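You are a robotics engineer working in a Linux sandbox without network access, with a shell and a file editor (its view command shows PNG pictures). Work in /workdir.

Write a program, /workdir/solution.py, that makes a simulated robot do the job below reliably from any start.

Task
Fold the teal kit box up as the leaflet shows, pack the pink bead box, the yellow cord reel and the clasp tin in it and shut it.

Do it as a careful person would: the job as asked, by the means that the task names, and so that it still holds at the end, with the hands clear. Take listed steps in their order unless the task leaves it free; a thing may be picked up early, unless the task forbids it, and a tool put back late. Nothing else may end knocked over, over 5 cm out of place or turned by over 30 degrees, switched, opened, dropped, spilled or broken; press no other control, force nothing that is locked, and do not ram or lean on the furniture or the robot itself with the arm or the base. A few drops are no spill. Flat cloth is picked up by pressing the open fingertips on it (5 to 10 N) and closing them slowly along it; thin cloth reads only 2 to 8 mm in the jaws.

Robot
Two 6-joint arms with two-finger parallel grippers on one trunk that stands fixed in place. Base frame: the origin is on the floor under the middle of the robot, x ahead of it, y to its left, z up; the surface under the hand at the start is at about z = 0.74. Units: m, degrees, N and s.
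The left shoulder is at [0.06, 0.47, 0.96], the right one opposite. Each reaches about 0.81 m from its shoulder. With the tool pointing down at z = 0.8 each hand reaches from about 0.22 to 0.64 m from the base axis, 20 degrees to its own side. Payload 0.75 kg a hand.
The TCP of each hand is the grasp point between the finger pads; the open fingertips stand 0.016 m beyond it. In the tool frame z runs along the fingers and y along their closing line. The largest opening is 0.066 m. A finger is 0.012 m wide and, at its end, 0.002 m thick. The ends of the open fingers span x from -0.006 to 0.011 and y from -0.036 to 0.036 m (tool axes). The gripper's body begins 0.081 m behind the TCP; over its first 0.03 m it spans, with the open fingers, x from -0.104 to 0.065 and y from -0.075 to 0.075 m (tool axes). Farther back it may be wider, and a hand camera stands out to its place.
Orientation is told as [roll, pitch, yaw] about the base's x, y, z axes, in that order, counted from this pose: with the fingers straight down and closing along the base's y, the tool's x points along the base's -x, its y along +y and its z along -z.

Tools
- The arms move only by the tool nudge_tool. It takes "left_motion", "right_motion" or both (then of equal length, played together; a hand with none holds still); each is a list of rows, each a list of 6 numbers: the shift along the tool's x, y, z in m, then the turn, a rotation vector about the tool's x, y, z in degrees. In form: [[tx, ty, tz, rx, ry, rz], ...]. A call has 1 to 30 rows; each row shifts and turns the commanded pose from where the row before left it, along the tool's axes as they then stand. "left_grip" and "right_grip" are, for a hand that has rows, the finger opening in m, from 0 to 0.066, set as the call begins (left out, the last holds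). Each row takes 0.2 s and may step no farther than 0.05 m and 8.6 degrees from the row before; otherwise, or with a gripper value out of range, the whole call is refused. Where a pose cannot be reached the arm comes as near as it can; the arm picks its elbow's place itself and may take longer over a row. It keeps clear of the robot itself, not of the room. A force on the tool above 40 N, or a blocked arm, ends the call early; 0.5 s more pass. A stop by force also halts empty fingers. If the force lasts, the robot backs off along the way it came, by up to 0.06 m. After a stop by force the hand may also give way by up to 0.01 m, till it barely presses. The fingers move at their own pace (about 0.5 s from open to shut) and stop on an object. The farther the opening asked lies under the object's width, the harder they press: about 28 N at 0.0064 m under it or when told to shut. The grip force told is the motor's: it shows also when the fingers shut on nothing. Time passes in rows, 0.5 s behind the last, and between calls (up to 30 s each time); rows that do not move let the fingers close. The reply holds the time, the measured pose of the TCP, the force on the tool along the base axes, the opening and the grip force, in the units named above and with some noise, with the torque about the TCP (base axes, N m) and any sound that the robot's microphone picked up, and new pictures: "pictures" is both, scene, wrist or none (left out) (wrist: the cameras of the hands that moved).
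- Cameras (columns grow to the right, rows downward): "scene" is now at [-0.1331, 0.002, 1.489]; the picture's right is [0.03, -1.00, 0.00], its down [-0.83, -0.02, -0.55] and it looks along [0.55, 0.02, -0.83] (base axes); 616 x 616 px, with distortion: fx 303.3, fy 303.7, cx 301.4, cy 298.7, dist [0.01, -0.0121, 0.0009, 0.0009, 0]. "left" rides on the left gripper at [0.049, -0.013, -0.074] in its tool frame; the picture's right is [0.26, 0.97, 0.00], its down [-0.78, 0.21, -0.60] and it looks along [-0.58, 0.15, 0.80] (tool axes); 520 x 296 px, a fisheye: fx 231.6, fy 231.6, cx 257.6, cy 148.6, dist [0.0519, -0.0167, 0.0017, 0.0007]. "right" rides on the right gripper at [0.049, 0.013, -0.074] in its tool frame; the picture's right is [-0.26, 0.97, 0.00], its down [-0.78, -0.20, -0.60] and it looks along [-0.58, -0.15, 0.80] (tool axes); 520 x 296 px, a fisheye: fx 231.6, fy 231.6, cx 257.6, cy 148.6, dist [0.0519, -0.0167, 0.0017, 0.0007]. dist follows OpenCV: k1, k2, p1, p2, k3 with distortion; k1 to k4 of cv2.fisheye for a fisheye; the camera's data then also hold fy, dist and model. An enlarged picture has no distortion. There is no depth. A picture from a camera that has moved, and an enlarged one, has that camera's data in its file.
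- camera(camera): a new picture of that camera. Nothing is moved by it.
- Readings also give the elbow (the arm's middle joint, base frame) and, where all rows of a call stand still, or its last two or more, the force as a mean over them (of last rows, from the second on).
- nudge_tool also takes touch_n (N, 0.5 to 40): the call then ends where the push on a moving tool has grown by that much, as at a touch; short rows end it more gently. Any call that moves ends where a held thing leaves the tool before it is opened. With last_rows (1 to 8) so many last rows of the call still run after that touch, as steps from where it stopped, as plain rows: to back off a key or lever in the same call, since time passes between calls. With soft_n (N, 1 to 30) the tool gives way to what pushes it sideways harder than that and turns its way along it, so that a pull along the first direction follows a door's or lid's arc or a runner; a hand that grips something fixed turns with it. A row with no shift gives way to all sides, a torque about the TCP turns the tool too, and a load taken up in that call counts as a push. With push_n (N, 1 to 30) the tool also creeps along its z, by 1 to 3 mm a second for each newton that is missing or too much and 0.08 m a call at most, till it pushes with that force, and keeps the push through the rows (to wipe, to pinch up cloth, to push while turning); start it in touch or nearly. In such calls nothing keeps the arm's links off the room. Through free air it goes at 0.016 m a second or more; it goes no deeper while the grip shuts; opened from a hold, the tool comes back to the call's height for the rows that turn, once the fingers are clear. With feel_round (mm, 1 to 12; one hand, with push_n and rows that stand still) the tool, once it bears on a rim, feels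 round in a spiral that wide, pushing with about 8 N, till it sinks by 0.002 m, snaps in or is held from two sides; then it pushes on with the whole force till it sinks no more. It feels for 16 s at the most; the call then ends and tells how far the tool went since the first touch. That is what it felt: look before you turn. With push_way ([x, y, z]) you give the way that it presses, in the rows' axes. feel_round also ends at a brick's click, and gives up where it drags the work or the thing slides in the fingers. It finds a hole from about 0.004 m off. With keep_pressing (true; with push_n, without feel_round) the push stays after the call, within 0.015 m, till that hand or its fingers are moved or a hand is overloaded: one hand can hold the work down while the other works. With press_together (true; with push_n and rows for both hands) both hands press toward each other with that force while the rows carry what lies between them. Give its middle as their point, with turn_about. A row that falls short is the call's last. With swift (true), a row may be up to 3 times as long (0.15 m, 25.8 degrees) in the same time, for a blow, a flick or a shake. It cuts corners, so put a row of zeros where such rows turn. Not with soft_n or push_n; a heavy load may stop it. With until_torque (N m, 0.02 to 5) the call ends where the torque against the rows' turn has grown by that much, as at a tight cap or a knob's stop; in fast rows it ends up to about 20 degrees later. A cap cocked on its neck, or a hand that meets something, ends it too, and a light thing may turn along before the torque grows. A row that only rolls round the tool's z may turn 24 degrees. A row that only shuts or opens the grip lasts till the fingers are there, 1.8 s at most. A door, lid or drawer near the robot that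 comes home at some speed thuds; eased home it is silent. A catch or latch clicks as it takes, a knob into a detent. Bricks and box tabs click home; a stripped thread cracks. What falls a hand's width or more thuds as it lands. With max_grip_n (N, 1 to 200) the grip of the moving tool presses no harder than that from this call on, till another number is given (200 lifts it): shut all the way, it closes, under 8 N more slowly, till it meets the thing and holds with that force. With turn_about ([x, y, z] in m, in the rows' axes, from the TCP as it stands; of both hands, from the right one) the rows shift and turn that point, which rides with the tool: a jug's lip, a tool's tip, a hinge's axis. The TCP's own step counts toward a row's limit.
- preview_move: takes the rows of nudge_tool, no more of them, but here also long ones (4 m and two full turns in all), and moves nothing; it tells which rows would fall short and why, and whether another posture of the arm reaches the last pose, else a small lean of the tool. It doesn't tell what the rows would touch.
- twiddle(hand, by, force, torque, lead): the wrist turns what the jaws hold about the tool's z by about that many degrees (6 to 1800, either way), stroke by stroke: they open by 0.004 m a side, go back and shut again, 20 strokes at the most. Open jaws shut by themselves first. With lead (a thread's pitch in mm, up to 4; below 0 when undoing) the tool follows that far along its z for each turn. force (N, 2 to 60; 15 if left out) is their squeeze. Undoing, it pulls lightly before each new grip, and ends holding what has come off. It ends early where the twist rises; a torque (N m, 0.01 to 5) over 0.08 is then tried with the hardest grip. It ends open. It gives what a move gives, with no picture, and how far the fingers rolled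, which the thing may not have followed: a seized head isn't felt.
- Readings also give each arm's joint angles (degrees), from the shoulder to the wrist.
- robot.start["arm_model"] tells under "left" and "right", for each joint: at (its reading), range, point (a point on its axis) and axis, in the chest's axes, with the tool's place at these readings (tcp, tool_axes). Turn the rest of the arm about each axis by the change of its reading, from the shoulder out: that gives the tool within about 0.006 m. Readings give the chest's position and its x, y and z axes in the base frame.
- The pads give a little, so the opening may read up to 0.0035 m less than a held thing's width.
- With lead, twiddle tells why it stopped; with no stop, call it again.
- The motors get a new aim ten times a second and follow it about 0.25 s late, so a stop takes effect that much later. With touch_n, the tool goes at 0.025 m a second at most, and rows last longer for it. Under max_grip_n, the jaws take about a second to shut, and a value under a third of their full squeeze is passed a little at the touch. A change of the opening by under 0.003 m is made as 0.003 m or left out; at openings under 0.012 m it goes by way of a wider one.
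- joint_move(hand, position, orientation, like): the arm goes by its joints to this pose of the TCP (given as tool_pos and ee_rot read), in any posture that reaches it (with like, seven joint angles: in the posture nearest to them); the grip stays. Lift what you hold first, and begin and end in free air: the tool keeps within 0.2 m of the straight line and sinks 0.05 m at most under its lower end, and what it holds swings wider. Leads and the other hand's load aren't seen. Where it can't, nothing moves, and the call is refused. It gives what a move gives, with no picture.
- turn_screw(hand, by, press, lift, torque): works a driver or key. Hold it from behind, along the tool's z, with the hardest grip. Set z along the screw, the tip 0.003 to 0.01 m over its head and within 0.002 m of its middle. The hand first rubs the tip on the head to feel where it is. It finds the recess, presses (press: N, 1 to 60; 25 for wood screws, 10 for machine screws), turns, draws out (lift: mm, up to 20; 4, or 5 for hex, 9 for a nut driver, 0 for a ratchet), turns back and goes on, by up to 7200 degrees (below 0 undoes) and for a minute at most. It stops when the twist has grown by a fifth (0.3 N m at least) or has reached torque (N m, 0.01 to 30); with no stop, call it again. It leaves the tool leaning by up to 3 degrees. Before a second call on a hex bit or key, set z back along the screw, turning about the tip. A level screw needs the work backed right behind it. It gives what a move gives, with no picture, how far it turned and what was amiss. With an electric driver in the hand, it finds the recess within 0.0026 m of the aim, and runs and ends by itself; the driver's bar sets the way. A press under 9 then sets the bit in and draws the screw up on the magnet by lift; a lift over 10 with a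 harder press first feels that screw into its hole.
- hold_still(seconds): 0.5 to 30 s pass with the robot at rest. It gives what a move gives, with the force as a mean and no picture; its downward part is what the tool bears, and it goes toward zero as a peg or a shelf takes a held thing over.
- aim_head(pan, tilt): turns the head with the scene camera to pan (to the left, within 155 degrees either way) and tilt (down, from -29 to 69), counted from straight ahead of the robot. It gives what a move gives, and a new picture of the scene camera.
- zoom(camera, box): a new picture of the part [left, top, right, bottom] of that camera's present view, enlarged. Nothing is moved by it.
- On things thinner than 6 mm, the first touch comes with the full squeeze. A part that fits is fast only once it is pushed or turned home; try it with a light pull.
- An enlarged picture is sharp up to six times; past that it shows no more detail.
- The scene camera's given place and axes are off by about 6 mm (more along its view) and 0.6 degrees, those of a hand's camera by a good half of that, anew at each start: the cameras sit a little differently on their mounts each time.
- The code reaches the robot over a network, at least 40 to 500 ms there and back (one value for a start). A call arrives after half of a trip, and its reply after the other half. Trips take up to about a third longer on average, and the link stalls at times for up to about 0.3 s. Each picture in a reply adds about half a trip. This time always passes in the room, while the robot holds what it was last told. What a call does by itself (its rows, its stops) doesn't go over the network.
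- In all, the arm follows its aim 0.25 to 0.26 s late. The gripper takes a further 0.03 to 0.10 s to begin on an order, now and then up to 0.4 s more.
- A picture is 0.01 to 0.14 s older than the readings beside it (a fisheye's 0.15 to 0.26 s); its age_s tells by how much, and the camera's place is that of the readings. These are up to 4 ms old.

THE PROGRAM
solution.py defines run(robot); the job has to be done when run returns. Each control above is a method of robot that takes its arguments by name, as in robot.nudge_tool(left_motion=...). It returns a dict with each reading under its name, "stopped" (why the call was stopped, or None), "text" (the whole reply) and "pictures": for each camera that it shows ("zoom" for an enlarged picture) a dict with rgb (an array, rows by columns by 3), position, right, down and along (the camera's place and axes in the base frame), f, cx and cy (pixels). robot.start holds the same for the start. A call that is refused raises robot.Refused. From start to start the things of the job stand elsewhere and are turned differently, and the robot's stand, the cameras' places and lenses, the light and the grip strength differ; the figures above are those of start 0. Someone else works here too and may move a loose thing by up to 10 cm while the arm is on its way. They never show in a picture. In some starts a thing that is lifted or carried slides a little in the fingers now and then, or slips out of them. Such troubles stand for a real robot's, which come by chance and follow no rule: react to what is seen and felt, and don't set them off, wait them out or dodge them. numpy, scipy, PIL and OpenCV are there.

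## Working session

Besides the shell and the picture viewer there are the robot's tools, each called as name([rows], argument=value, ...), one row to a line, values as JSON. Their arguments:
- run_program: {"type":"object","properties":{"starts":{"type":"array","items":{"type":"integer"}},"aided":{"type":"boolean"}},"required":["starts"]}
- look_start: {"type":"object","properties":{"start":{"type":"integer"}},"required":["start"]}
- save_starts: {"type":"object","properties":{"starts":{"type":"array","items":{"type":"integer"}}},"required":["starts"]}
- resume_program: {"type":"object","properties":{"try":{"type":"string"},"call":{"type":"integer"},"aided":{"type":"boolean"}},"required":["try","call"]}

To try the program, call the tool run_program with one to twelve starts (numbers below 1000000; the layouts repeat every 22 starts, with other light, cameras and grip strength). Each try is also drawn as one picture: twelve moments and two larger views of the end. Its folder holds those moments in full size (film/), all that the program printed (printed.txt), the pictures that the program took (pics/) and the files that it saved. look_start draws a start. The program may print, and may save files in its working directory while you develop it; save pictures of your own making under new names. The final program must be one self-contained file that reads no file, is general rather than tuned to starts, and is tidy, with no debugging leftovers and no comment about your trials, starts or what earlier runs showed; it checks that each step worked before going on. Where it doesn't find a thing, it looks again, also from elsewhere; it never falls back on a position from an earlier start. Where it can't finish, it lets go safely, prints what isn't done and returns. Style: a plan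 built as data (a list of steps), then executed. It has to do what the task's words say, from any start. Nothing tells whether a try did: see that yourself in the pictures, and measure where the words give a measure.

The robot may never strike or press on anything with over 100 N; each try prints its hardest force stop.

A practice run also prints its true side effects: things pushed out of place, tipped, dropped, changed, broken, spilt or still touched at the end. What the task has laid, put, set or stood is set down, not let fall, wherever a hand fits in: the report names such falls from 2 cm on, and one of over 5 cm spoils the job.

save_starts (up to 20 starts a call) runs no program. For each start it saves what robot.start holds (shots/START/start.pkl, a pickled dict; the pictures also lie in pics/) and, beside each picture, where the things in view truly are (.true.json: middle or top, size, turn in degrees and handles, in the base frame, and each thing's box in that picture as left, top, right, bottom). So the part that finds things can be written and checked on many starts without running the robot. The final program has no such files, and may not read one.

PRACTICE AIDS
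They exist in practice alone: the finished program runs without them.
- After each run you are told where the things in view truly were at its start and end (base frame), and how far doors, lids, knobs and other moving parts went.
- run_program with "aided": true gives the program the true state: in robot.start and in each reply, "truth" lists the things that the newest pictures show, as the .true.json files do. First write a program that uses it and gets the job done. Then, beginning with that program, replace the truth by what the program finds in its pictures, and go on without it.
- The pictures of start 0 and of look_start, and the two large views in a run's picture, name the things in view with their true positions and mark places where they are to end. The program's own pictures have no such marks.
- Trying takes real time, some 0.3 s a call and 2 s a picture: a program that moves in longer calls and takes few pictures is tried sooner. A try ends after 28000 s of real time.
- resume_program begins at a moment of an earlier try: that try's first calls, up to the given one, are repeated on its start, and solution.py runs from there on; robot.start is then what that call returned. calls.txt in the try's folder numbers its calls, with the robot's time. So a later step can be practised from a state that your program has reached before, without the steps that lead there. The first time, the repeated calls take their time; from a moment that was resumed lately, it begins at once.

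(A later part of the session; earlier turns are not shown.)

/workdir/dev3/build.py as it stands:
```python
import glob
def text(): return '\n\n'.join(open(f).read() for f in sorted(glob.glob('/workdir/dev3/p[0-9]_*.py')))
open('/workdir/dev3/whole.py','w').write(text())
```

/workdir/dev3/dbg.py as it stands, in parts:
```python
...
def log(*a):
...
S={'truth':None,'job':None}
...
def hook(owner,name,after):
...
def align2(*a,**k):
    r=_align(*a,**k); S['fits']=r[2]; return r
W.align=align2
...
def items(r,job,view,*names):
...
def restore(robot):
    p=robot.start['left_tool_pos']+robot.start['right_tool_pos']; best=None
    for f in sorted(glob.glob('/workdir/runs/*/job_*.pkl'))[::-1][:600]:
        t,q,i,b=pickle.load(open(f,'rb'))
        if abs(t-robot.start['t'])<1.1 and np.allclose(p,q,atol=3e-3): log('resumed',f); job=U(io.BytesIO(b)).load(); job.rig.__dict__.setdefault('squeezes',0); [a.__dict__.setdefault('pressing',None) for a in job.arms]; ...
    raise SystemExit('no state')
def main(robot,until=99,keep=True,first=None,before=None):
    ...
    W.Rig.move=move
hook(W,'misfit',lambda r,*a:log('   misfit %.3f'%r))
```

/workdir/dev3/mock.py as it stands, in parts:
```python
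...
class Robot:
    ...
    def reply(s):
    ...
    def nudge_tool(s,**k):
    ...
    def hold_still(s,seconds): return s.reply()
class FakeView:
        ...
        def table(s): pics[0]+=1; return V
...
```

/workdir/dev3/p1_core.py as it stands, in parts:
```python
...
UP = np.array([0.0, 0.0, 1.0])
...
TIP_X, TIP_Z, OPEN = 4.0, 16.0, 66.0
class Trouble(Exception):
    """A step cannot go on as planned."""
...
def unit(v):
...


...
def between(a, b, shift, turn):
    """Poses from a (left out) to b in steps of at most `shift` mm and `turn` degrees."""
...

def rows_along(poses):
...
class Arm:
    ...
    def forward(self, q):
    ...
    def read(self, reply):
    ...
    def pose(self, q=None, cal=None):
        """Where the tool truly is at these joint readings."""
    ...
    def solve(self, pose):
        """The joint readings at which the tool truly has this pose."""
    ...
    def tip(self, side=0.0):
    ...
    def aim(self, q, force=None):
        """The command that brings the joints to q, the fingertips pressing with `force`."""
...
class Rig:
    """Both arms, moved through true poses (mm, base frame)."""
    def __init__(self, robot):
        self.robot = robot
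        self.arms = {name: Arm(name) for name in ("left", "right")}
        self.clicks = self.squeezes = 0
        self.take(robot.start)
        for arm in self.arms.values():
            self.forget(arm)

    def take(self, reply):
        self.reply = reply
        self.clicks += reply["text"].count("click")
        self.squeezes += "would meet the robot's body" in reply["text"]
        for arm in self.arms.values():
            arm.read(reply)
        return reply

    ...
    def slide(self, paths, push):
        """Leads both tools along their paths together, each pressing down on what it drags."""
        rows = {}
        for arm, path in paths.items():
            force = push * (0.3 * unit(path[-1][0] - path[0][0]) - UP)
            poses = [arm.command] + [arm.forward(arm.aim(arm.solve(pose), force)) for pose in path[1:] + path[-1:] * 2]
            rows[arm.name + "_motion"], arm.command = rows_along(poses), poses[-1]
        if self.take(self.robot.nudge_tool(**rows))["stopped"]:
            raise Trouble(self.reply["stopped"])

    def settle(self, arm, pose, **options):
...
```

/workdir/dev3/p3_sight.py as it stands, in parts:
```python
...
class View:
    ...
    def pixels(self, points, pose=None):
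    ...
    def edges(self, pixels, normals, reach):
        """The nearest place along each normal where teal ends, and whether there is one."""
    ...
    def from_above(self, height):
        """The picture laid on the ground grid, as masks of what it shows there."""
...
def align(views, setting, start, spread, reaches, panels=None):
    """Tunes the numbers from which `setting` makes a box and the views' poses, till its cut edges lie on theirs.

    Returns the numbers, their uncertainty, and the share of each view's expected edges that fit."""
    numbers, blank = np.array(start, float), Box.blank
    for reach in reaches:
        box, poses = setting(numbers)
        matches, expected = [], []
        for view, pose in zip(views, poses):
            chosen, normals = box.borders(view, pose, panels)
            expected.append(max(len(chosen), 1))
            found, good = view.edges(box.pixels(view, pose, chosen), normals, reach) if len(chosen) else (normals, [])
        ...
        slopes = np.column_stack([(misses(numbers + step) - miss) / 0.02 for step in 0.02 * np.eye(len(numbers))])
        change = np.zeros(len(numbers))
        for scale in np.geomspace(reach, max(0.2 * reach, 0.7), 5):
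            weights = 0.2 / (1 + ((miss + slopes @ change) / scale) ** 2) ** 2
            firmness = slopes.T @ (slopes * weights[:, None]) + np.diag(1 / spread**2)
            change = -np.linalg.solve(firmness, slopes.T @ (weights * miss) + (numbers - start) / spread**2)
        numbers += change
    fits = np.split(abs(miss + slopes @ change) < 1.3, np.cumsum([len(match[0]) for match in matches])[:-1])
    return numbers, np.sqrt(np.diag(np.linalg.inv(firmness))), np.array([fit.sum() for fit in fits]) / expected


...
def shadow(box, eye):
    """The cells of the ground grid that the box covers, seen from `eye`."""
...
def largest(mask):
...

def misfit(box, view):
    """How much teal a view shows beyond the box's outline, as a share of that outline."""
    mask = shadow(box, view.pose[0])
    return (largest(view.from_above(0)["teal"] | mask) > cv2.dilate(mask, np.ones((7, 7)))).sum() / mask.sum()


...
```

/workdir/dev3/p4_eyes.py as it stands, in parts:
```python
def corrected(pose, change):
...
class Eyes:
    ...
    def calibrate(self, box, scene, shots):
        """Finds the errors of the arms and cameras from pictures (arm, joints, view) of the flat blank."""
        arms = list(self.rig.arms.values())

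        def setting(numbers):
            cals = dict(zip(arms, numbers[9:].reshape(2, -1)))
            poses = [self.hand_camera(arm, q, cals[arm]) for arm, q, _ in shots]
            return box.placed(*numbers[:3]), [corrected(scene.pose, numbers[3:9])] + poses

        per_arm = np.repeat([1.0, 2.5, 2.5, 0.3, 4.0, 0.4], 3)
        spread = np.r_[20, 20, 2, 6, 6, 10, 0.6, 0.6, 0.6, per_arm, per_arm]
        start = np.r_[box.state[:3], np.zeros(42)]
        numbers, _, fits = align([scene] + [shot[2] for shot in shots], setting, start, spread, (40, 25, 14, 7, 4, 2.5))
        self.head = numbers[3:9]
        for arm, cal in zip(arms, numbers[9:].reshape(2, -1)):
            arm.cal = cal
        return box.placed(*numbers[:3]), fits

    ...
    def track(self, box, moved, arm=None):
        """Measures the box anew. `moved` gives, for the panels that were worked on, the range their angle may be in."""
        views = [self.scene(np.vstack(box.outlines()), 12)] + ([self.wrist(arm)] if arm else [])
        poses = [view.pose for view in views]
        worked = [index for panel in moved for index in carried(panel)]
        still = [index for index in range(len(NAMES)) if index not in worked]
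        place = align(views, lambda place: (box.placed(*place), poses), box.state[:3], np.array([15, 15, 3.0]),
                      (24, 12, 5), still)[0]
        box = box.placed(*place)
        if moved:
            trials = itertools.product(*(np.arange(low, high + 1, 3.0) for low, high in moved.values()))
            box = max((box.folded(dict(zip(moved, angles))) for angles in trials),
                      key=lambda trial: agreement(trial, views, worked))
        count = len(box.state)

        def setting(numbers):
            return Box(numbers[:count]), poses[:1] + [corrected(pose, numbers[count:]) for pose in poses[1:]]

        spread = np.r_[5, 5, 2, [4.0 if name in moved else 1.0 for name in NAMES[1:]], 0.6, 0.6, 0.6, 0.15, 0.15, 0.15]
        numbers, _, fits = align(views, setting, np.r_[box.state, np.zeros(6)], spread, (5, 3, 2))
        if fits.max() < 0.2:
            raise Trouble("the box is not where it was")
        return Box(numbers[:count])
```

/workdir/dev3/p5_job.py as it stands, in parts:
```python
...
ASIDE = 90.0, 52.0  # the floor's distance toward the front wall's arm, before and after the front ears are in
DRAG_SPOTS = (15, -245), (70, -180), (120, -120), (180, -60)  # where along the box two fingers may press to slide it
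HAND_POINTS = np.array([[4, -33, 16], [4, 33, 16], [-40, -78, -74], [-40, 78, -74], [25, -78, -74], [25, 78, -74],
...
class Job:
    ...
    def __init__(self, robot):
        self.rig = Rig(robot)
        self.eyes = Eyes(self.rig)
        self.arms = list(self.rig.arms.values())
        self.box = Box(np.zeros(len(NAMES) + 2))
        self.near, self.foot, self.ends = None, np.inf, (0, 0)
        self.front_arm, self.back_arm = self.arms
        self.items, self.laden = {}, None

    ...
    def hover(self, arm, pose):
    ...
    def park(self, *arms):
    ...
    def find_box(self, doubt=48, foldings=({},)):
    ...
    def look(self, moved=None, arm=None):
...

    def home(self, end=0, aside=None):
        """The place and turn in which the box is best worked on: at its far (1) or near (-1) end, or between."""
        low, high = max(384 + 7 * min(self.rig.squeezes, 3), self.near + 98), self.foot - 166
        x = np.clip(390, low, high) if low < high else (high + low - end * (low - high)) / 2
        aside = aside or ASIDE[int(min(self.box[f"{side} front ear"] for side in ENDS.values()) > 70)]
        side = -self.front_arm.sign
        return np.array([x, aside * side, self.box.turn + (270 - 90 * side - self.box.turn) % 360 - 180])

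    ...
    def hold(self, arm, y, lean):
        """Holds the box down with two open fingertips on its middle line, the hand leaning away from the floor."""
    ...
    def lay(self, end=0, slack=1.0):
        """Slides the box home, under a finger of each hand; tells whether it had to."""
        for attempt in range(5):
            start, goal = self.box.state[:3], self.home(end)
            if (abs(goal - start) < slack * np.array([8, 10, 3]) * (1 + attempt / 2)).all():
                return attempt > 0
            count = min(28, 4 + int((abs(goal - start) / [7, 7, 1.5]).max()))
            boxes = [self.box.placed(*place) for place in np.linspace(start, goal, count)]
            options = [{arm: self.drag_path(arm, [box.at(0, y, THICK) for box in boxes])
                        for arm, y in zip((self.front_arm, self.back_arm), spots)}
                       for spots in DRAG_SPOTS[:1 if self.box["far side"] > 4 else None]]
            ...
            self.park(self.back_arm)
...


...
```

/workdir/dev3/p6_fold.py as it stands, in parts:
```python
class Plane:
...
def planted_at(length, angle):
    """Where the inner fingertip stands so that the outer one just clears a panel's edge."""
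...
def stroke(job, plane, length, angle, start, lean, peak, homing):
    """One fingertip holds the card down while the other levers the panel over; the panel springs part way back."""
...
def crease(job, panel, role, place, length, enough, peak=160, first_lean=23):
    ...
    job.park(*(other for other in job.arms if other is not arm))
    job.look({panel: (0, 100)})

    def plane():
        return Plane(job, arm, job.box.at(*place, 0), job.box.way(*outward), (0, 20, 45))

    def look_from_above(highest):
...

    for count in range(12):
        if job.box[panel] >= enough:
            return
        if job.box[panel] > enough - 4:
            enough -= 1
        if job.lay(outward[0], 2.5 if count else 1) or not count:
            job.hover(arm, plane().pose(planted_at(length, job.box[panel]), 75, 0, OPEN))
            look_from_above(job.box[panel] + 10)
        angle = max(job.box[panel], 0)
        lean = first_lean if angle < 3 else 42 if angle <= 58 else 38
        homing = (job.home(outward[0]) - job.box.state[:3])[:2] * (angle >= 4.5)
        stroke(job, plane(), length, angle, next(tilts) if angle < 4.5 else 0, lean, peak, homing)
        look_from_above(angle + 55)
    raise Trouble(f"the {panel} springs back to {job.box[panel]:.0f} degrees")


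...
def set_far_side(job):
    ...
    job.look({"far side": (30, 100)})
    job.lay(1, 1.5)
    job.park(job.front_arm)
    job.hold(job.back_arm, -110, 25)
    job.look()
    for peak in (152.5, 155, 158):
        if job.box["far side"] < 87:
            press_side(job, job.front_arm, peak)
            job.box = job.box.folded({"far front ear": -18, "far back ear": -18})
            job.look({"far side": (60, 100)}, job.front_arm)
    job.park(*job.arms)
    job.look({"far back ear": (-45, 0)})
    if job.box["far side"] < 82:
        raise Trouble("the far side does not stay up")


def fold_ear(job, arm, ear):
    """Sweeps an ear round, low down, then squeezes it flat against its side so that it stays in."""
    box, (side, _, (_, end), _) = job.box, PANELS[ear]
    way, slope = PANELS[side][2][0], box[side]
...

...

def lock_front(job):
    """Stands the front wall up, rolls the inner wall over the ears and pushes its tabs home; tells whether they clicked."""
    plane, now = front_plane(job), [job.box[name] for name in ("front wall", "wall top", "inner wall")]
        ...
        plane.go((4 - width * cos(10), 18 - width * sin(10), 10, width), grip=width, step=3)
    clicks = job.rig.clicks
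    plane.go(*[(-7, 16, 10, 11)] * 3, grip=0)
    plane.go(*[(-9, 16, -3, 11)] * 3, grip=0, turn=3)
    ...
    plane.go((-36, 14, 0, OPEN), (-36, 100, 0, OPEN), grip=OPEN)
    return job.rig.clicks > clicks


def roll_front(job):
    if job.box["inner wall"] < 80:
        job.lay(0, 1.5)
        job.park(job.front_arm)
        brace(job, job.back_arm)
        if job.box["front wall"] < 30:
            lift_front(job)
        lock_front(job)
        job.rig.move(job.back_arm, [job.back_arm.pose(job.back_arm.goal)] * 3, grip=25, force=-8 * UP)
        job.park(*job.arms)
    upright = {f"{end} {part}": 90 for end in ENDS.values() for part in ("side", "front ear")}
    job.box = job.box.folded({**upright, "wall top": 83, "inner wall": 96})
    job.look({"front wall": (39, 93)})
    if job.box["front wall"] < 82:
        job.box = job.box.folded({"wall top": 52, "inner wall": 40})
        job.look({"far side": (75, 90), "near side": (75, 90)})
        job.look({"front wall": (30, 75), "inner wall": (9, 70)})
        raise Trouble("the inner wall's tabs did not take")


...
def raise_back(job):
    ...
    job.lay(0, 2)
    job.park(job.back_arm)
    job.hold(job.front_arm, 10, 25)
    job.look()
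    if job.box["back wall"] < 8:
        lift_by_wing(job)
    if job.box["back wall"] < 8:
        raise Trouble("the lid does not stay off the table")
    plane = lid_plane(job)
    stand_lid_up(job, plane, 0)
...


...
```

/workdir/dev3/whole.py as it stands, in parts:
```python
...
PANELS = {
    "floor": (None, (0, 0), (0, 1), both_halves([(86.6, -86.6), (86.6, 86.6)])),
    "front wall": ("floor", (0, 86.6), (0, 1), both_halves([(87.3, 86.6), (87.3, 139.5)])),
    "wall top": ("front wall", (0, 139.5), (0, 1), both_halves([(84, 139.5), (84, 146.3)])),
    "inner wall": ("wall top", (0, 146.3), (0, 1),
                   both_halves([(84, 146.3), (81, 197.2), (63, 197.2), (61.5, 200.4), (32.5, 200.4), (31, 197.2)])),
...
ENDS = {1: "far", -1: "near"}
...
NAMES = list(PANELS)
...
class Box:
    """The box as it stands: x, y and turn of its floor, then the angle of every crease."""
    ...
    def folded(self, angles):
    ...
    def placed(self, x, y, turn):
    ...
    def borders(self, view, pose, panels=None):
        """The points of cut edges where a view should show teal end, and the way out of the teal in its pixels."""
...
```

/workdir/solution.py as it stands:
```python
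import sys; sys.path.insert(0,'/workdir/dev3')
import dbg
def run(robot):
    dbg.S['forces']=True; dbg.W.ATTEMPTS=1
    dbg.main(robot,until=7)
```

```bash
cd /workdir && python3 - <<'E'
def sub(p,a,b):
    s=open(p).read(); assert s.count(a)==1,(p,a,s.count(a)); open(p,'w').write(s.replace(a,b))
# tracking frees only the panels that were worked on
sub('dev3/p4_eyes.py','''        count = len(box.state)

        def setting(numbers):
            return Box(numbers[:count]), poses[:1] + [corrected(pose, numbers[count:]) for pose in poses[1:]]

        spread = np.r_[5, 5, 2, [4.0 if name in moved else 1.0 for name in NAMES[1:]], 0.6, 0.6, 0.6, 0.15, 0.15, 0.15]
        numbers, _, fits = align(views, setting, np.r_[box.state, np.zeros(6)], spread, (5, 3, 2))
        if fits.max() < 0.2:
            raise Trouble("the box is not where it was")
        return Box(numbers[:count])''','''
        def setting(numbers):
            return (box.placed(*numbers[:3]).folded(dict(zip(moved, numbers[9:]))),
                    poses[:1] + [corrected(pose, numbers[3:9]) for pose in poses[1:]])

        start = np.r_[place, np.zeros(6), [box[panel] for panel in moved]]
        spread = np.r_[5, 5, 2, 0.6, 0.6, 0.6, 0.15, 0.15, 0.15, [4.0] * len(moved)]
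        numbers, fits = align(views, setting, start, spread, (5, 3, 2))
        if fits.max() < 0.2:
            raise Trouble("the box is not where it was")
        return setting(numbers)[0]''')
sub('dev3/p4_eyes.py','numbers, _, fits = align([scene]','numbers, fits = align([scene]')
sub('dev3/p3_sight.py','Returns the numbers, their uncertainty, and the share','Returns the numbers and the share')
sub('dev3/p3_sight.py','return numbers, np.sqrt(np.diag(np.linalg.inv(firmness))), np.array','return numbers, np.array')
sub('dev3/dbg.py',"S['fits']=r[2]","S['fits']=r[-1]")
sub('dev3/p3_sight.py','''def misfit(box, view):
    """How much teal a view shows beyond the box's outline, as a share of that outline."""
    mask = shadow(box, view.pose[0])
    return (largest(view.from_above(0)["teal"] | mask) > cv2.dilate(mask, np.ones((7, 7)))).sum() / mask.sum()
''','''def shown(box, view, panel):
    """The share of a panel's cut edges that a view shows where they should be."""
    chosen, normals = box.borders(view, view.pose, [NAMES.index(panel)])
    return view.edges(box.pixels(view, view.pose, chosen), normals, 4)[1].mean() if len(chosen) else 0.0
''')
sub('dev3/dbg.py',"hook(W,'misfit',lambda r,*a:log('   misfit %.3f'%r))","hook(W,'shown',lambda r,*a:log('   misfit %.2f'%r))")
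sub('dev3/p6_fold.py','''    job.park(job.back_arm)
    job.rig.take(job.rig.robot.hold_still(seconds=3))
    job.box = job.box.folded({"back wall": 88, "lid": 92, "flap": 86})
    job.look({"lid": (71, 96)}, job.front_arm)
    level = job.box["back wall"] + job.box["lid"] > 176
    job.park(job.front_arm)
    if not level or misfit(job.box, job.eyes.table()) > 0.02:
        raise Trouble("the lid does not stay shut")''','''    job.park(job.back_arm, job.front_arm)
    job.rig.take(job.rig.robot.hold_still(seconds=3))
    job.box = job.box.folded({"back wall": 88, "lid": 93, "flap": 86})
    view = job.find_box(0)
    if min(shown(job.box, view, f"{end} side") for end in ENDS.values()) < 0.75:
        raise Trouble("the lid does not stay down between the sides")''')
sub('dev3/p6_fold.py','''    job.box = job.box.folded({**upright, "wall top": 83, "inner wall": 96})
    job.look({"front wall": (39, 93)})
    if job.box["front wall"] < 82:
        job.box = job.box.folded({"wall top": 52, "inner wall": 40})
        job.look({"far side": (75, 90), "near side": (75, 90)})
        job.look({"front wall": (30, 75), "inner wall": (9, 70)})
        raise Trouble("the inner wall's tabs did not take")
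''','''    job.box = job.box.folded({**upright, "wall top": 90, "inner wall": 90})
    job.look({"front wall": (39, 93)})
    if job.box["front wall"] < 82:
        job.box = job.box.folded({"wall top": 52, "inner wall": 40})
        job.look({"far side": (75, 90), "near side": (75, 90)})
        job.look({"front wall": (30, 75), "inner wall": (9, 70)})
        raise Trouble("the inner wall's tabs did not take")
    job.box = job.box.folded({"front wall": 90})
''')
# flat offset in crease
sub('dev3/p6_fold.py','''    for count in range(12):
        if job.box[panel] >= enough:
            return
        if job.box[panel] > enough - 4:
            enough -= 1
        if job.lay(outward[0], 2.5 if count else 1) or not count:
            job.hover(arm, plane().pose(planted_at(length, job.box[panel]), 75, 0, OPEN))
            look_from_above(job.box[panel] + 10)
        angle = max(job.box[panel], 0)
        lean = first_lean if angle < 3 else 42 if angle <= 58 else 38
        homing = (job.home(outward[0]) - job.box.state[:3])[:2] * (angle >= 4.5)
        stroke(job, plane(), length, angle, next(tilts) if angle < 4.5 else 0, lean, peak, homing)
        look_from_above(angle + 55)
    raise Trouble(f"the {panel} springs back to {job.box[panel]:.0f} degrees")
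''','''    def bent():
        """The panel's angle; small ones are hard to see, so they count from how it looked when it was flat."""
        return max(0, job.box[panel] - job.flat.get(panel, 0) * max(0, 1 - job.box[panel] / 40))

    for count in range(12):
        if bent() >= enough:
            return
        if bent() > enough - 4:
            enough -= 1
        if job.lay(outward[0], 2.5 if count else 1) or not count:
            job.hover(arm, plane().pose(planted_at(length, bent()), 75, 0, OPEN))
            look_from_above(bent() + 12)
            job.flat.setdefault(panel, job.box[panel])
        angle = bent()
        lean = first_lean if angle < 3.5 else 42 if angle <= 58 else 38
        homing = (job.home(outward[0]) - job.box.state[:3])[:2] * (angle >= 5.5)
        stroke(job, plane(), length, angle, next(tilts) if angle < 5.5 else 0, lean, peak, homing)
        look_from_above(angle + 55)
    raise Trouble(f"the {panel} springs back to {job.box[panel]:.0f} degrees")
''')
sub('dev3/p5_job.py','self.items, self.laden = {}, None','self.flat, self.items, self.laden = {}, {}, None')
# span / home / lay
sub('dev3/p5_job.py','''    def home(self, end=0, aside=None):
        """The place and turn in which the box is best worked on: at its far (1) or near (-1) end, or between."""
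        low, high = max(384 + 7 * min(self.rig.squeezes, 3), self.near + 98), self.foot - 166
        x = np.clip(390, low, high) if low < high else (high + low - end * (low - high)) / 2
''','''    def span(self, end):
        """How far ahead the box may lie for work at its far (1) or near (-1) end, or between."""
        behind, beyond = ELBOW_ROOM[end]
        low = max(behind + 5 * min(self.rig.squeezes, 3), self.near + 92)
        return low, max(low + 8, self.foot - beyond)

    def home(self, end=0, aside=None):
        """The place and turn in which the box is best worked on."""
        low, high = self.span(end)
        margin = min(8, (high - low) / 2)
        x = np.clip(394, low + margin, high - margin)
''')
sub('dev3/p5_job.py','''            start, goal = self.box.state[:3], self.home(end)
            if (abs(goal - start) < slack * np.array([8, 10, 3]) * (1 + attempt / 2)).all():
''','''            start, goal, (low, high) = self.box.state[:3], self.home(end), self.span(end)
            if low <= start[0] <= high and (abs(goal - start) < slack * np.array([12, 10, 3]) * (1 + attempt / 2)).all():
''')
sub('dev3/p5_job.py','''DRAG_SPOTS =''','''ELBOW_ROOM = {1: (330, 163), 0: (358, 140), -1: (382, 124)}  # the floor's least distances from robot and leaflet
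DRAG_SPOTS =''')
sub('dev3/p1_core.py','''        rows = {}
        for arm, path in paths.items():
            force = push * (0.3 * unit(path[-1][0] - path[0][0]) - UP)
            poses = [arm.command] + [arm.forward(arm.aim(arm.solve(pose), force)) for pose in path[1:] + path[-1:] * 2]
            rows[arm.name + "_motion"], arm.command = rows_along(poses), poses[-1]
        if self.take(self.robot.nudge_tool(**rows))["stopped"]:
            raise Trouble(self.reply["stopped"])
''','''        commands, ends = {}, {arm: arm.tip() + path[-1][0] - path[0][0] for arm, path in paths.items()}
        for arm, path in paths.items():
            force = push * (0.3 * unit(path[-1][0] - path[0][0]) - UP)
            commands[arm] = [arm.forward(arm.aim(arm.solve(pose), force)) for pose in path[1:] + path[-1:] * 2]
        for _ in range(3):
            rows = {arm.name + "_motion": rows_along([arm.command] + poses) for arm, poses in commands.items()}
            if self.take(self.robot.nudge_tool(**rows))["stopped"]:
                raise Trouble(self.reply["stopped"])
            for arm in paths:
                arm.command = place, axes = commands[arm][-1]
                behind = np.clip(ends[arm] - arm.tip(), -10, 10) * [1, 1, 0]
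                commands[arm] = [(place + part * behind, axes) for part in (0.5, 1, 1)]
''')
sub('dev3/p6_fold.py','''    job.lay(1, 1.5)
    job.park(arm)
    job.hold(getattr(job, holder), y, lean)
    job.look()
    for ear in ears * 2:
        if job.box[ear] < 78:
            fold_ear(job, arm, ear)
            job.look({ear: (-24, 100), PANELS[ear][0]: (75, 90)}, arm)
    job.park(arm, getattr(job, holder))
    if min(job.box[ear] for ear in ears) < 78:
        raise Trouble(f"a {end} ear does not stay in")
''','''    job.lay(0, 1.5)
    job.park(arm)
    job.hold(getattr(job, holder), y, lean)
    job.look()
    for ear in ears * 2:
        if job.box[ear] < 78:
            fold_ear(job, arm, ear)
            job.look({PANELS[ear][0]: (30, 93)}, arm)
            job.look({ear: (-24, 100)}, arm)
    job.park(arm, getattr(job, holder))
    if min(job.box[ear] for ear in ears) < 78:
        raise Trouble(f"a {end} ear does not stay in")
''')
sub('dev3/p6_fold.py','''            fold_ear(job, arm, ear)
            job.look({PANELS''','''            fold_ear(job, arm, ear)
            job.box = job.box.folded({ear: 88})
            job.look({PANELS''')
sub('dev3/p6_fold.py','''def lock_front(job):
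    """Stands the front wall up, rolls the inner wall over the ears and pushes its tabs home; tells whether they clicked."""''','''def lock_front(job):
    """Stands the front wall up, rolls the inner wall over the ears and pushes its tabs home."""''')
sub('dev3/p6_fold.py','''    clicks = job.rig.clicks
''','')
sub('dev3/p6_fold.py','''    return job.rig.clicks > clicks
''','')
sub('dev3/p1_core.py','self.clicks = self.squeezes = 0','self.squeezes = 0')
sub('dev3/p1_core.py','''        self.clicks += reply["text"].count("click")
''','')
sub('dev3/dbg.py',"job.rig.__dict__.setdefault('squeezes',0);","job.rig.__dict__.setdefault('squeezes',0); job.__dict__.setdefault('flat',{});")
open('dev3/dbg.py','a').write('''_slide=W.Rig.slide
def slide(s,paths,push):
    t0={a:a.tip() for a in paths}; _slide(s,paths,push)
    log('   slide',*[f"{a.name} want {(p[-1][0]-p[0][0])[:2]} got {(a.tip()-t0[a])[:2]}" for a,p in paths.items()],'goal',S['job'].box.state[:2]+0)
W.Rig.slide=slide
''')
open('solution.py','w').write("import sys; sys.path.insert(0,'/workdir/dev3')\nimport dbg\ndef run(robot):\n    dbg.main(robot)\n")
E
python3 dev3/build.py; cat dev3/mock.py | head -70; cat dev3/mockall.sh
```

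```text
"""dry run without the simulator: kinematics only, ideal box"""
import sys,pickle,time,traceback; sys.path.insert(0,'/workdir/dev3')
import whole as W
from whole import *
np.set_printoptions(precision=0,suppress=True,linewidth=200)
LAY=pickle.load(open('/workdir/tmp/layouts.pkl','rb'))
def seg(a,b,n=6): return np.linspace(a,b,n)
BODY=np.vstack([seg([-40,-78,-74],[-40,78,-74]),seg([25,-78,-74],[25,78,-74]),seg([-40,-78,-109],[-40,78,-109]),seg([25,-78,-109],[25,78,-109]),[[65,-20,-72],[65,20,-72],[65,0,-92]],seg([-105,-25,-99],[-105,25,-99],3),seg([-105,-25,-144],[-105,25,-144],3),seg([-70,0,-99],[-70,0,-144],2),seg([0,0,-110],[0,0,-230])])
class Robot:
    class Refused(Exception): pass
    def __init__(s,n):
        s.start=pickle.load(open(f'/workdir/shots/{n}/start.pkl','rb')); s.A={h:Arm(h) for h in('left','right')}; s.calls=0; s.rows=0; s.worst={}; s.step=''; s.held=None; s.job=None
        for a in s.A.values(): a.read(s.start); a.cmd=a.forward(a.q); a.w=66
    def note(s,k,v):
        if v<s.worst.get(k,(1e9,))[0]: s.worst[k]=(round(v),s.step+':%d'%[f.lineno for f in traceback.extract_stack() if 'whole' in f.filename][0])
    def pts(s,a):
        p,R=a.forward(a.q); f=np.array([[4,sd*(a.w/2+b*.3),16-b] for sd in(1,-1) for b in range(0,80,15)]); _,_,P=a.chain(a.q)
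        h=p+np.vstack([BODY,f])@R.T; up=UP*max(0,TABLE+2-h[len(BODY):,2].min()); return h+up,seg(P[2],P[3],8)+up
    def check(s,a,travel):
        (h1,f1),(h2,f2)=[s.pts(b) for b in s.A.values()]; d=lambda x,y:np.linalg.norm(x[:,None]-y,axis=2).min()
        s.note('hands'+' shut'*('shut' in s.step),min(d(h1,h2),d(h1,f2)-30,d(f1,h2)-30,d(f1,f2)-60)); J=s.job
        if J and J.near:
            s.note('leaflet'+'T'*travel,J.room(a.forward(a.q))); h=s.pts(a)[0]
            s.note('body z',h[:len(BODY),2].min()-TABLE)
            if travel and 'measure' not in s.step:
                o=np.vstack([seg(p,q,10) for ol in J.box.outlines() for p,q in zip(ol,np.roll(ol,1,0))]); s.note('boxT',d(h,o))
            if travel: s.note('zT',h[:,2].min()-TABLE)
            s.note('platform',min([p[0] for p in h if p[2]<840]+[999]))
    def actual(s,a,q): return q-SLACK-SAG*a.torques(q,UP,(0,0,-140.))
    def reply(s):
        r={'stopped':None,'text':'click','t':s.calls}; s.calls+=1
        for h,a in s.A.items():
            p,R=a.forward(a.q); r.update({h+'_tool_pos':list(p/1000),h+'_ee_rot':list(Rotation.from_matrix(R@DOWN_POSE).as_euler('xyz',degrees=True)),h+'_joint angles':list(np.insert(a.q,2,0)),h+'_wrist_force':[0,0,12.],h+'_opening':a.w/1000})
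        return r
    def joint_move(s,hand,position,orientation,like):
        a=s.A[hand]; q=np.delete(like,2); a.cmd=a.forward(q)
        for a.q in np.linspace(a.q,s.actual(a,q),10): s.check(a,True)
        return s.reply()
    def nudge_tool(s,**k):
        H=[h for h in s.A if h+'_motion' in k]; assert len({len(k[h+'_motion']) for h in H})==1 and len(k[H[0]+'_motion'])<=30
        for i in range(len(k[H[0]+'_motion'])):
          for h in H:
            a=s.A[h]; r=k[h+'_motion'][i]
            if h+'_grip' in k: a.w=max(1000*k[h+'_grip'],s.held or 0)
            assert np.linalg.norm(r[:3])<=.05 and np.linalg.norm(r[3:])<=8.6; s.rows+=1
            a.cmd=(a.cmd[0]+a.cmd[1]@r[:3]*1000,a.cmd[1]@turn_of(r[3:])); a.q=s.actual(a,a.inverse(a.cmd)); s.check(a,False)
        if len(H)==2: s.job.box=s.job.box.placed(*s.goal)
        return s.reply()
    def hold_still(s,seconds): return s.reply()
class FakeView:
    def from_above(s,h):
        n,f,e=s.B; x,y=GROUND[...,0],GROUND[...,1]; t=(x>n)&(x<n+480)&(y>-620)&(y<560)&~((x>f)&(y>e[0])&(y<e[1]))
        for c,_ in s.I.values(): t&=np.hypot(x-c[0],y-c[1])>35
        return {'table':t,'teal':t&False}
def go(n,verbose=False,jitter=None):
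    L=LAY[n]; rb=Robot(n); T={}; I={k:(v[0].copy(),v[1]) for k,v in L['items'].items()}; V=FakeView(); near,foot,ends=L['bounds']; mid=np.mean(ends); V.B=(near,foot,(min(ends[0],mid-150),max(ends[1],min(mid+150,170)))); V.I=I; pics=[0]; moves=[]
    if jitter is not None:
        for k in I: I[k]=(I[k][0]+np.r_[jitter.uniform(-60,60,2),0],jitter.uniform(0,180))
    class Eyes(W.RealEyes):
        def __init__(s,rig):
            rb.aim_head=lambda **k:rb.start; super().__init__(rig)
        def table(s): pics[0]+=1; return V
        def wrist(s,arm): pics[0]+=1; return V
        def find_box(s,box,view,turns,f=0): pics[0]+=1; return (box if box.state[0] else box.placed(*L['box'])),V
        def calibrate(s,box,scene,shots): return box,np.ones(5)
        def track(s,box,moved,arm=None): pics[0]+=1+bool(arm); return box.folded({k:T.get(k,0) for k in moved})
    W.Eyes=Eyes; W.table_bounds=lambda v:V.B; W.misfit=lambda *a:0; W.find_items=lambda v:dict(I)
    def wrap(name,after):
        f=ORIG.setdefault(name,getattr(W,name))
        def g(*a):
cd /workdir; (OMP_NUM_THREADS=1 python3 dev3/mock.py 0 1 2 3 4 5 6 7 8 9 10 > tmp/m1.txt 2>&1 &  OMP_NUM_THREADS=1 python3 dev3/mock.py 11 12 13 14 15 16 17 18 19 20 21 > tmp/m2.txt 2>&1; wait); cat tmp/m1.txt tmp/m2.txt > tmp/m.txt
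```

```bash
cd /workdir && python3 - <<'E'
def sub(p,a,b):
    s=open(p).read(); assert s.count(a)==1,(p,a,s.count(a)); open(p,'w').write(s.replace(a,b))
sub('dev3/p6_fold.py','''    job.look({panel: (0, 100)})

    def plane''','''    job.look({panel: (0, 100)} if panel in job.flat else None)

    def plane''')
sub('dev3/mock.py','W.misfit=lambda *a:0','W.shown=lambda *a:1')
E
python3 dev3/build.py; cat > dev/sub.py <<'E'
def sub(p,a,b):
    p=p if '/' in p else __import__('glob').glob(f'/workdir/dev3/{p}*.py')[0]
    s=open(p).read(); assert s.count(a)==1,(p,a,s.count(a)); open(p,'w').write(s.replace(a,b))
E
time bash dev3/mockall.sh; cut -c1-330 tmp/m.txt
```

```text
0 calls 705 rows 2315 pics 165 body z=16(k wall up:1305) boxT=24(r wing up:1076) hands=27(k wall up:1301) hands shut=97(t the lid:1371) leaflet=59(r side up:1075) leafletT=89(r side up:1070) platform=191(r side up:1075) zT=44(r wing up:1076)
0    box l lean 0 gaps 85/99 h14 0.1s; reel l lean 0 gaps 99/99 h14 0.3s; box l lean 0 gaps 99/7 h73 0.4s; reel l lean -10 gaps 99/12 h73 0.5s; tin r lean -10 gaps 99/5 h118 0.9s
1 calls 705 rows 2286 pics 165 body z=16(k wall up:1305) boxT=24(r wing up:1076) hands=27(k wall up:1301) hands shut=97(t the lid:1371) leaflet=12(cord reel:1565) leafletT=53(cord reel:1565) platform=191(r side up:1075) zT=44(r wing up:1076)
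1    box l lean 0 gaps 99/99 h14 0.2s; tin r lean 0 gaps 99/99 h14 0.6s; box l lean 0 gaps 99/11 h184 0.7s; reel l lean -20 gaps 40/11 h94 0.6s; tin r lean 10 gaps 99/6 h73 0.5s
2 calls 705 rows 2278 pics 165 body z=16(k wall up:1305) boxT=24(r wing up:1076) hands=27(k wall up:1301) hands shut=97(t the lid:1371) leaflet=13(r side up:1075) leafletT=39(cord reel:1565) platform=191(r side up:1075) zT=44(r wing up:1076)
2    box l lean 0 gaps 99/99 h14 0.1s; tin r lean 0 gaps 99/99 h14 0.3s; box l lean 0 gaps 99/7 h73 0.4s; reel l lean -20 gaps 88/13 h72 0.4s; tin r lean -10 gaps 99/5 h110 0.7s
3 calls 705 rows 2282 pics 165 body z=16(k wall up:1305) boxT=24(r wing up:1076) hands=27(k wall up:1301) hands shut=97(t the lid:1371) leaflet=71(r side up:1075) leafletT=101(r side up:1070) platform=191(r side up:1075) zT=44(r wing up:1076)
3    box l lean 0 gaps 73/73 h14 0.1s; tin r lean 0 gaps 99/99 h14 0.3s; box l lean 0 gaps 73/7 h73 0.2s; reel l lean -10 gaps 99/12 h73 0.5s; tin r lean -10 gaps 68/5 h118 0.7s
4 calls 705 rows 2297 pics 165 body z=16(k wall up:1305) boxT=24(r wing up:1076) hands=27(k wall up:1301) hands shut=97(t the lid:1371) leaflet=63(work area:1545) leafletT=77(work area:1545) platform=191(r side up:1075) zT=44(r wing up:1076)
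4    box l lean 0 gaps 73/58 h14 0.1s; tin r lean 0 gaps 99/99 h14 0.3s; box l lean 0 gaps 53/7 h73 0.4s; reel l lean 0 gaps 99/3 h73 0.5s; tin r lean -10 gaps 99/5 h118 0.7s
5 calls 705 rows 2327 pics 165 body z=16(k wall up:1305) boxT=24(r wing up:1076) hands=27(k wall up:1301) hands shut=97(t the lid:1371) leaflet=104(clasp tin:1565) leafletT=128( the blank:940) platform=197(r side up:1075) zT=44(r wing up:1076)
5    box l lean 0 gaps 73/28 h38 0.2s; reel l lean 0 gaps 18/45 h38 0.3s; box l lean 0 gaps 60/7 h73 0.3s; reel l lean -10 gaps 99/12 h73 0.5s; tin r lean -10 gaps 99/5 h110 0.8s
6 calls 688 rows 2212 pics 162 body z=16(k wall up:1305) boxT=24(r wing up:1076) hands=27(k wall up:1301) hands shut=103(t the lid:1371) leaflet=29(cord reel:1565) leafletT=82(cord reel:1565) platform=204(r side up:1075) zT=44(r wing up:1076)
6    tin r lean 0 gaps 99/99 h14 0.3s; box l lean 0 gaps 80/7 h73 0.1s; reel l lean -20 gaps 73/13 h73 0.3s; tin r lean -10 gaps 99/5 h110 0.7s
7 calls 689 rows 2246 pics 162 body z=16(k wall up:1305) boxT=24(r wing up:1076) hands=27(k wall up:1301) hands shut=97(t the lid:1371) leaflet=9(cord reel:1565) leafletT=44(cord reel:1565) platform=191(r side up:1075) zT=44(r wing up:1076)
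7    box l lean 0 gaps 99/77 h14 0.1s; box l lean 0 gaps 77/7 h73 0.3s; reel l lean -20 gaps 99/13 h72 0.4s; tin r lean 0 gaps 99/10 h184 0.7s
8 calls 688 rows 2211 pics 162 body z=16(k wall up:1305) boxT=24(r wing up:1076) hands=27(k wall up:1301) hands shut=97(t the lid:1371) leaflet=21(cord reel:1565) leafletT=72(cord reel:1565) platform=197(r side up:1075) zT=44(r wing up:1076)
8    box l lean 0 gaps 99/78 h14 0.1s; box l lean 0 gaps 78/7 h73 0.4s; reel l lean -20 gaps 72/13 h73 0.3s; tin r lean 0 gaps 47/10 h160 0.6s
9 calls 705 rows 2295 pics 165 body z=16(k wall up:1305) boxT=24(r wing up:1076) hands=27(k wall up:1301) hands shut=97(t the lid:1371) leaflet=12(cord reel:1565) leafletT=33(cord reel:1565) platform=191(r side up:1075) zT=44(r wing up:1076)
9    box l lean 0 gaps 76/32 h14 0.1s; tin r lean 0 gaps 99/99 h14 0.3s; box l lean 10 gaps 25/13 h73 0.3s; reel l lean -20 gaps 99/13 h73 0.5s; tin r lean -10 gaps 68/5 h118 0.6s
10 calls 705 rows 2266 pics 165 body z=16(k wall up:1305) boxT=24(r wing up:1076) hands=27(k wall up:1301) hands shut=97(t the lid:1371) leaflet=35(cord reel:1565) leafletT=63(work area:1545) platform=191(r side up:1075) zT=44(r wing up:1076)
10    box l lean 0 gaps 73/59 h14 0.1s; reel l lean 0 gaps 19/47 h14 0.2s; box l lean 0 gaps 39/7 h73 0.3s; reel l lean -10 gaps 99/12 h73 0.5s; tin r lean -10 gaps 99/5 h102 0.7s
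11 calls 705 rows 2290 pics 165 body z=16(k wall up:1305) boxT=24(r wing up:1076) hands=27(k wall up:1301) hands shut=97(t the lid:1371) leaflet=61(work area:1545) leafletT=95(work area:1545) platform=191(r side up:1075) zT=44(r wing up:1076)
11    box l lean 0 gaps 63/33 h14 0.1s; reel l lean 0 gaps 39/56 h14 0.3s; box l lean 0 gaps 28/7 h73 0.4s; reel l lean -10 gaps 99/12 h73 0.5s; tin r lean -10 gaps 99/5 h110 0.7s
12 calls 705 rows 2309 pics 165 body z=16(k wall up:1305) boxT=24(r wing up:1076) hands=27(k wall up:1301) hands shut=97(t the lid:1371) leaflet=11(r wing up:1075) leafletT=41(r wing up:1070) platform=191(r side up:1075) zT=44(r wing up:1076)
12    box l lean 0 gaps 99/99 h14 0.1s; reel l lean 0 gaps 99/99 h14 0.3s; box l lean 0 gaps 99/7 h73 0.4s; reel l lean 0 gaps 99/3 h73 0.5s; tin r lean 0 gaps 99/10 h184 0.7s
13 calls 689 rows 2216 pics 162 body z=16(k wall up:1305) boxT=24(r wing up:1076) hands=27(k wall up:1301) hands shut=97(t the lid:1371) leaflet=26(cord reel:1565) leafletT=40(cord reel:1565) platform=191(r side up:1075) zT=44(r wing up:1076)
13    box l lean 0 gaps 99/99 h14 0.1s; box l lean 0 gaps 99/7 h73 0.4s; reel l lean -10 gaps 99/12 h73 0.5s; tin r lean 0 gaps 44/10 h160 0.7s
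14 calls 705 rows 2293 pics 165 body z=16(k wall up:1305) boxT=24(r wing up:1076) hands=27(k wall up:1301) hands shut=103(t the lid:1371) leaflet=100(r side up:1075) leafletT=131(r side up:1070) platform=205(r side up:1075) zT=44(r wing up:1076)
14    box l lean 0 gaps 49/24 h14 0.1s; reel l lean 0 gaps 40/72 h14 0.3s; box l lean 0 gaps 73/7 h73 0.4s; reel l lean -10 gaps 99/12 h73 0.6s; tin r lean -10 gaps 99/5 h110 0.8s
15 calls 721 rows 2347 pics 168 body z=16(k wall up:1305) boxT=24(r wing up:1076) hands=27(k wall up:1301) hands shut=97(t the lid:1371) leaflet=27(r side up:1075) leafletT=57(r side up:1070) platform=191(r side up:1075) zT=44(r wing up:1076)
15    box l lean 0 gaps 73/73 h14 0.1s; reel l lean 0 gaps 85/99 h14 0.3s; tin r lean 0 gaps 99/99 h14 0.3s; box l lean 0 gaps 73/7 h73 0.4s; reel l lean -10 gaps 99/12 h73 0.5s; tin r lean -10 gaps 86/5 h118 0.7s
16 calls 689 rows 2243 pics 162 body z=16(k wall up:1305) boxT=24(r wing up:1076) hands=27(k wall up:1301) hands shut=97(t the lid:1371) leaflet=28(cord reel:1565) leafletT=78(cord reel:1565) platform=195(r side up:1075) zT=44(r wing up:1076)
16    tin r lean 0 gaps 99/99 h14 0.3s; box l lean 0 gaps 73/7 h73 0.4s; reel l lean -10 gaps 99/12 h73 0.5s; tin r lean 0 gaps 99/10 h184 0.7s
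17 calls 705 rows 2319 pics 165 body z=16(k wall up:1305) boxT=24(r wing up:1076) hands=27(k wall up:1301) hands shut=97(t the lid:1371) leaflet=34(work area:1545) leafletT=84(work area:1545) platform=191(r side up:1075) zT=44(r wing up:1076)
17    box l lean -10 gaps 60/53 h14 0.1s; reel l lean 0 gaps 48/43 h14 0.3s; box l lean 0 gaps 45/7 h73 0.2s; reel l lean -10 gaps 99/12 h73 0.5s; tin r lean -10 gaps 99/5 h110 0.7s
18 calls 721 rows 2329 pics 168 body z=16(k wall up:1305) boxT=24(r wing up:1076) hands=27(k wall up:1301) hands shut=97(t the lid:1371) leaflet=52(work area:1545) leafletT=86(work area:1545) platform=191(r side up:1075) zT=44(r wing up:1076)
18    box l lean 0 gaps 73/73 h14 0.1s; reel l lean 0 gaps 72/72 h14 0.3s; tin r lean 0 gaps 99/99 h14 0.3s; box l lean 0 gaps 73/7 h73 0.3s; reel l lean -10 gaps 99/12 h73 0.5s; tin r lean -10 gaps 86/5 h110 0.6s
19 calls 855 rows 2875 pics 182 body z=16(k wall up:1305) boxT=26(r wing up:1076) hands=27(k wall up:1301) hands shut=98(t the lid:1371) leaflet=0(r side up:1075) leafletT=22(work area:1545) platform=185(r side up:1075) zT=44(r wing up:1076)
19    box l lean 0 gaps 42/83 h14 0.1s; reel l lean 0 gaps 72/54 h14 0.2s; tin r lean 0 gaps 99/99 h14 0.3s; box l lean 0 gaps 64/7 h73 0.3s; reel l lean -10 gaps 85/12 h72 0.4s; tin r lean 0 gaps 99/10 h184 0.7s
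20 calls 689 rows 2220 pics 162 body z=16(k wall up:1305) boxT=24(r wing up:1076) hands=27(k wall up:1301) hands shut=97(t the lid:1371) leaflet=59(r side up:1075) leafletT=89(r side up:1070) platform=191(r side up:1075) zT=44(r wing up:1076)
20    box l lean 0 gaps 99/99 h14 0.1s; box l lean 0 gaps 99/7 h73 0.4s; reel l lean -10 gaps 99/12 h73 0.4s; tin r lean -10 gaps 83/5 h118 0.6s
21 calls 705 rows 2278 pics 165 body z=16(k wall up:1305) boxT=24(r wing up:1076) hands=27(k wall up:1301) hands shut=103(t the lid:1371) leaflet=96(r side up:1075) leafletT=97( the blank:940) platform=201(r side up:1075) zT=44(r wing up:1076)
21    reel l lean 0 gaps 72/55 h14 0.3s; tin r lean 0 gaps 99/99 h14 0.2s; box l lean 0 gaps 25/7 h73 0.3s; reel l lean 0 gaps 99/3 h73 0.5s; tin r lean -10 gaps 99/5 h118 0.7s
real	1m53.473s
user	3m32.020s
sys	0m0.493s
```

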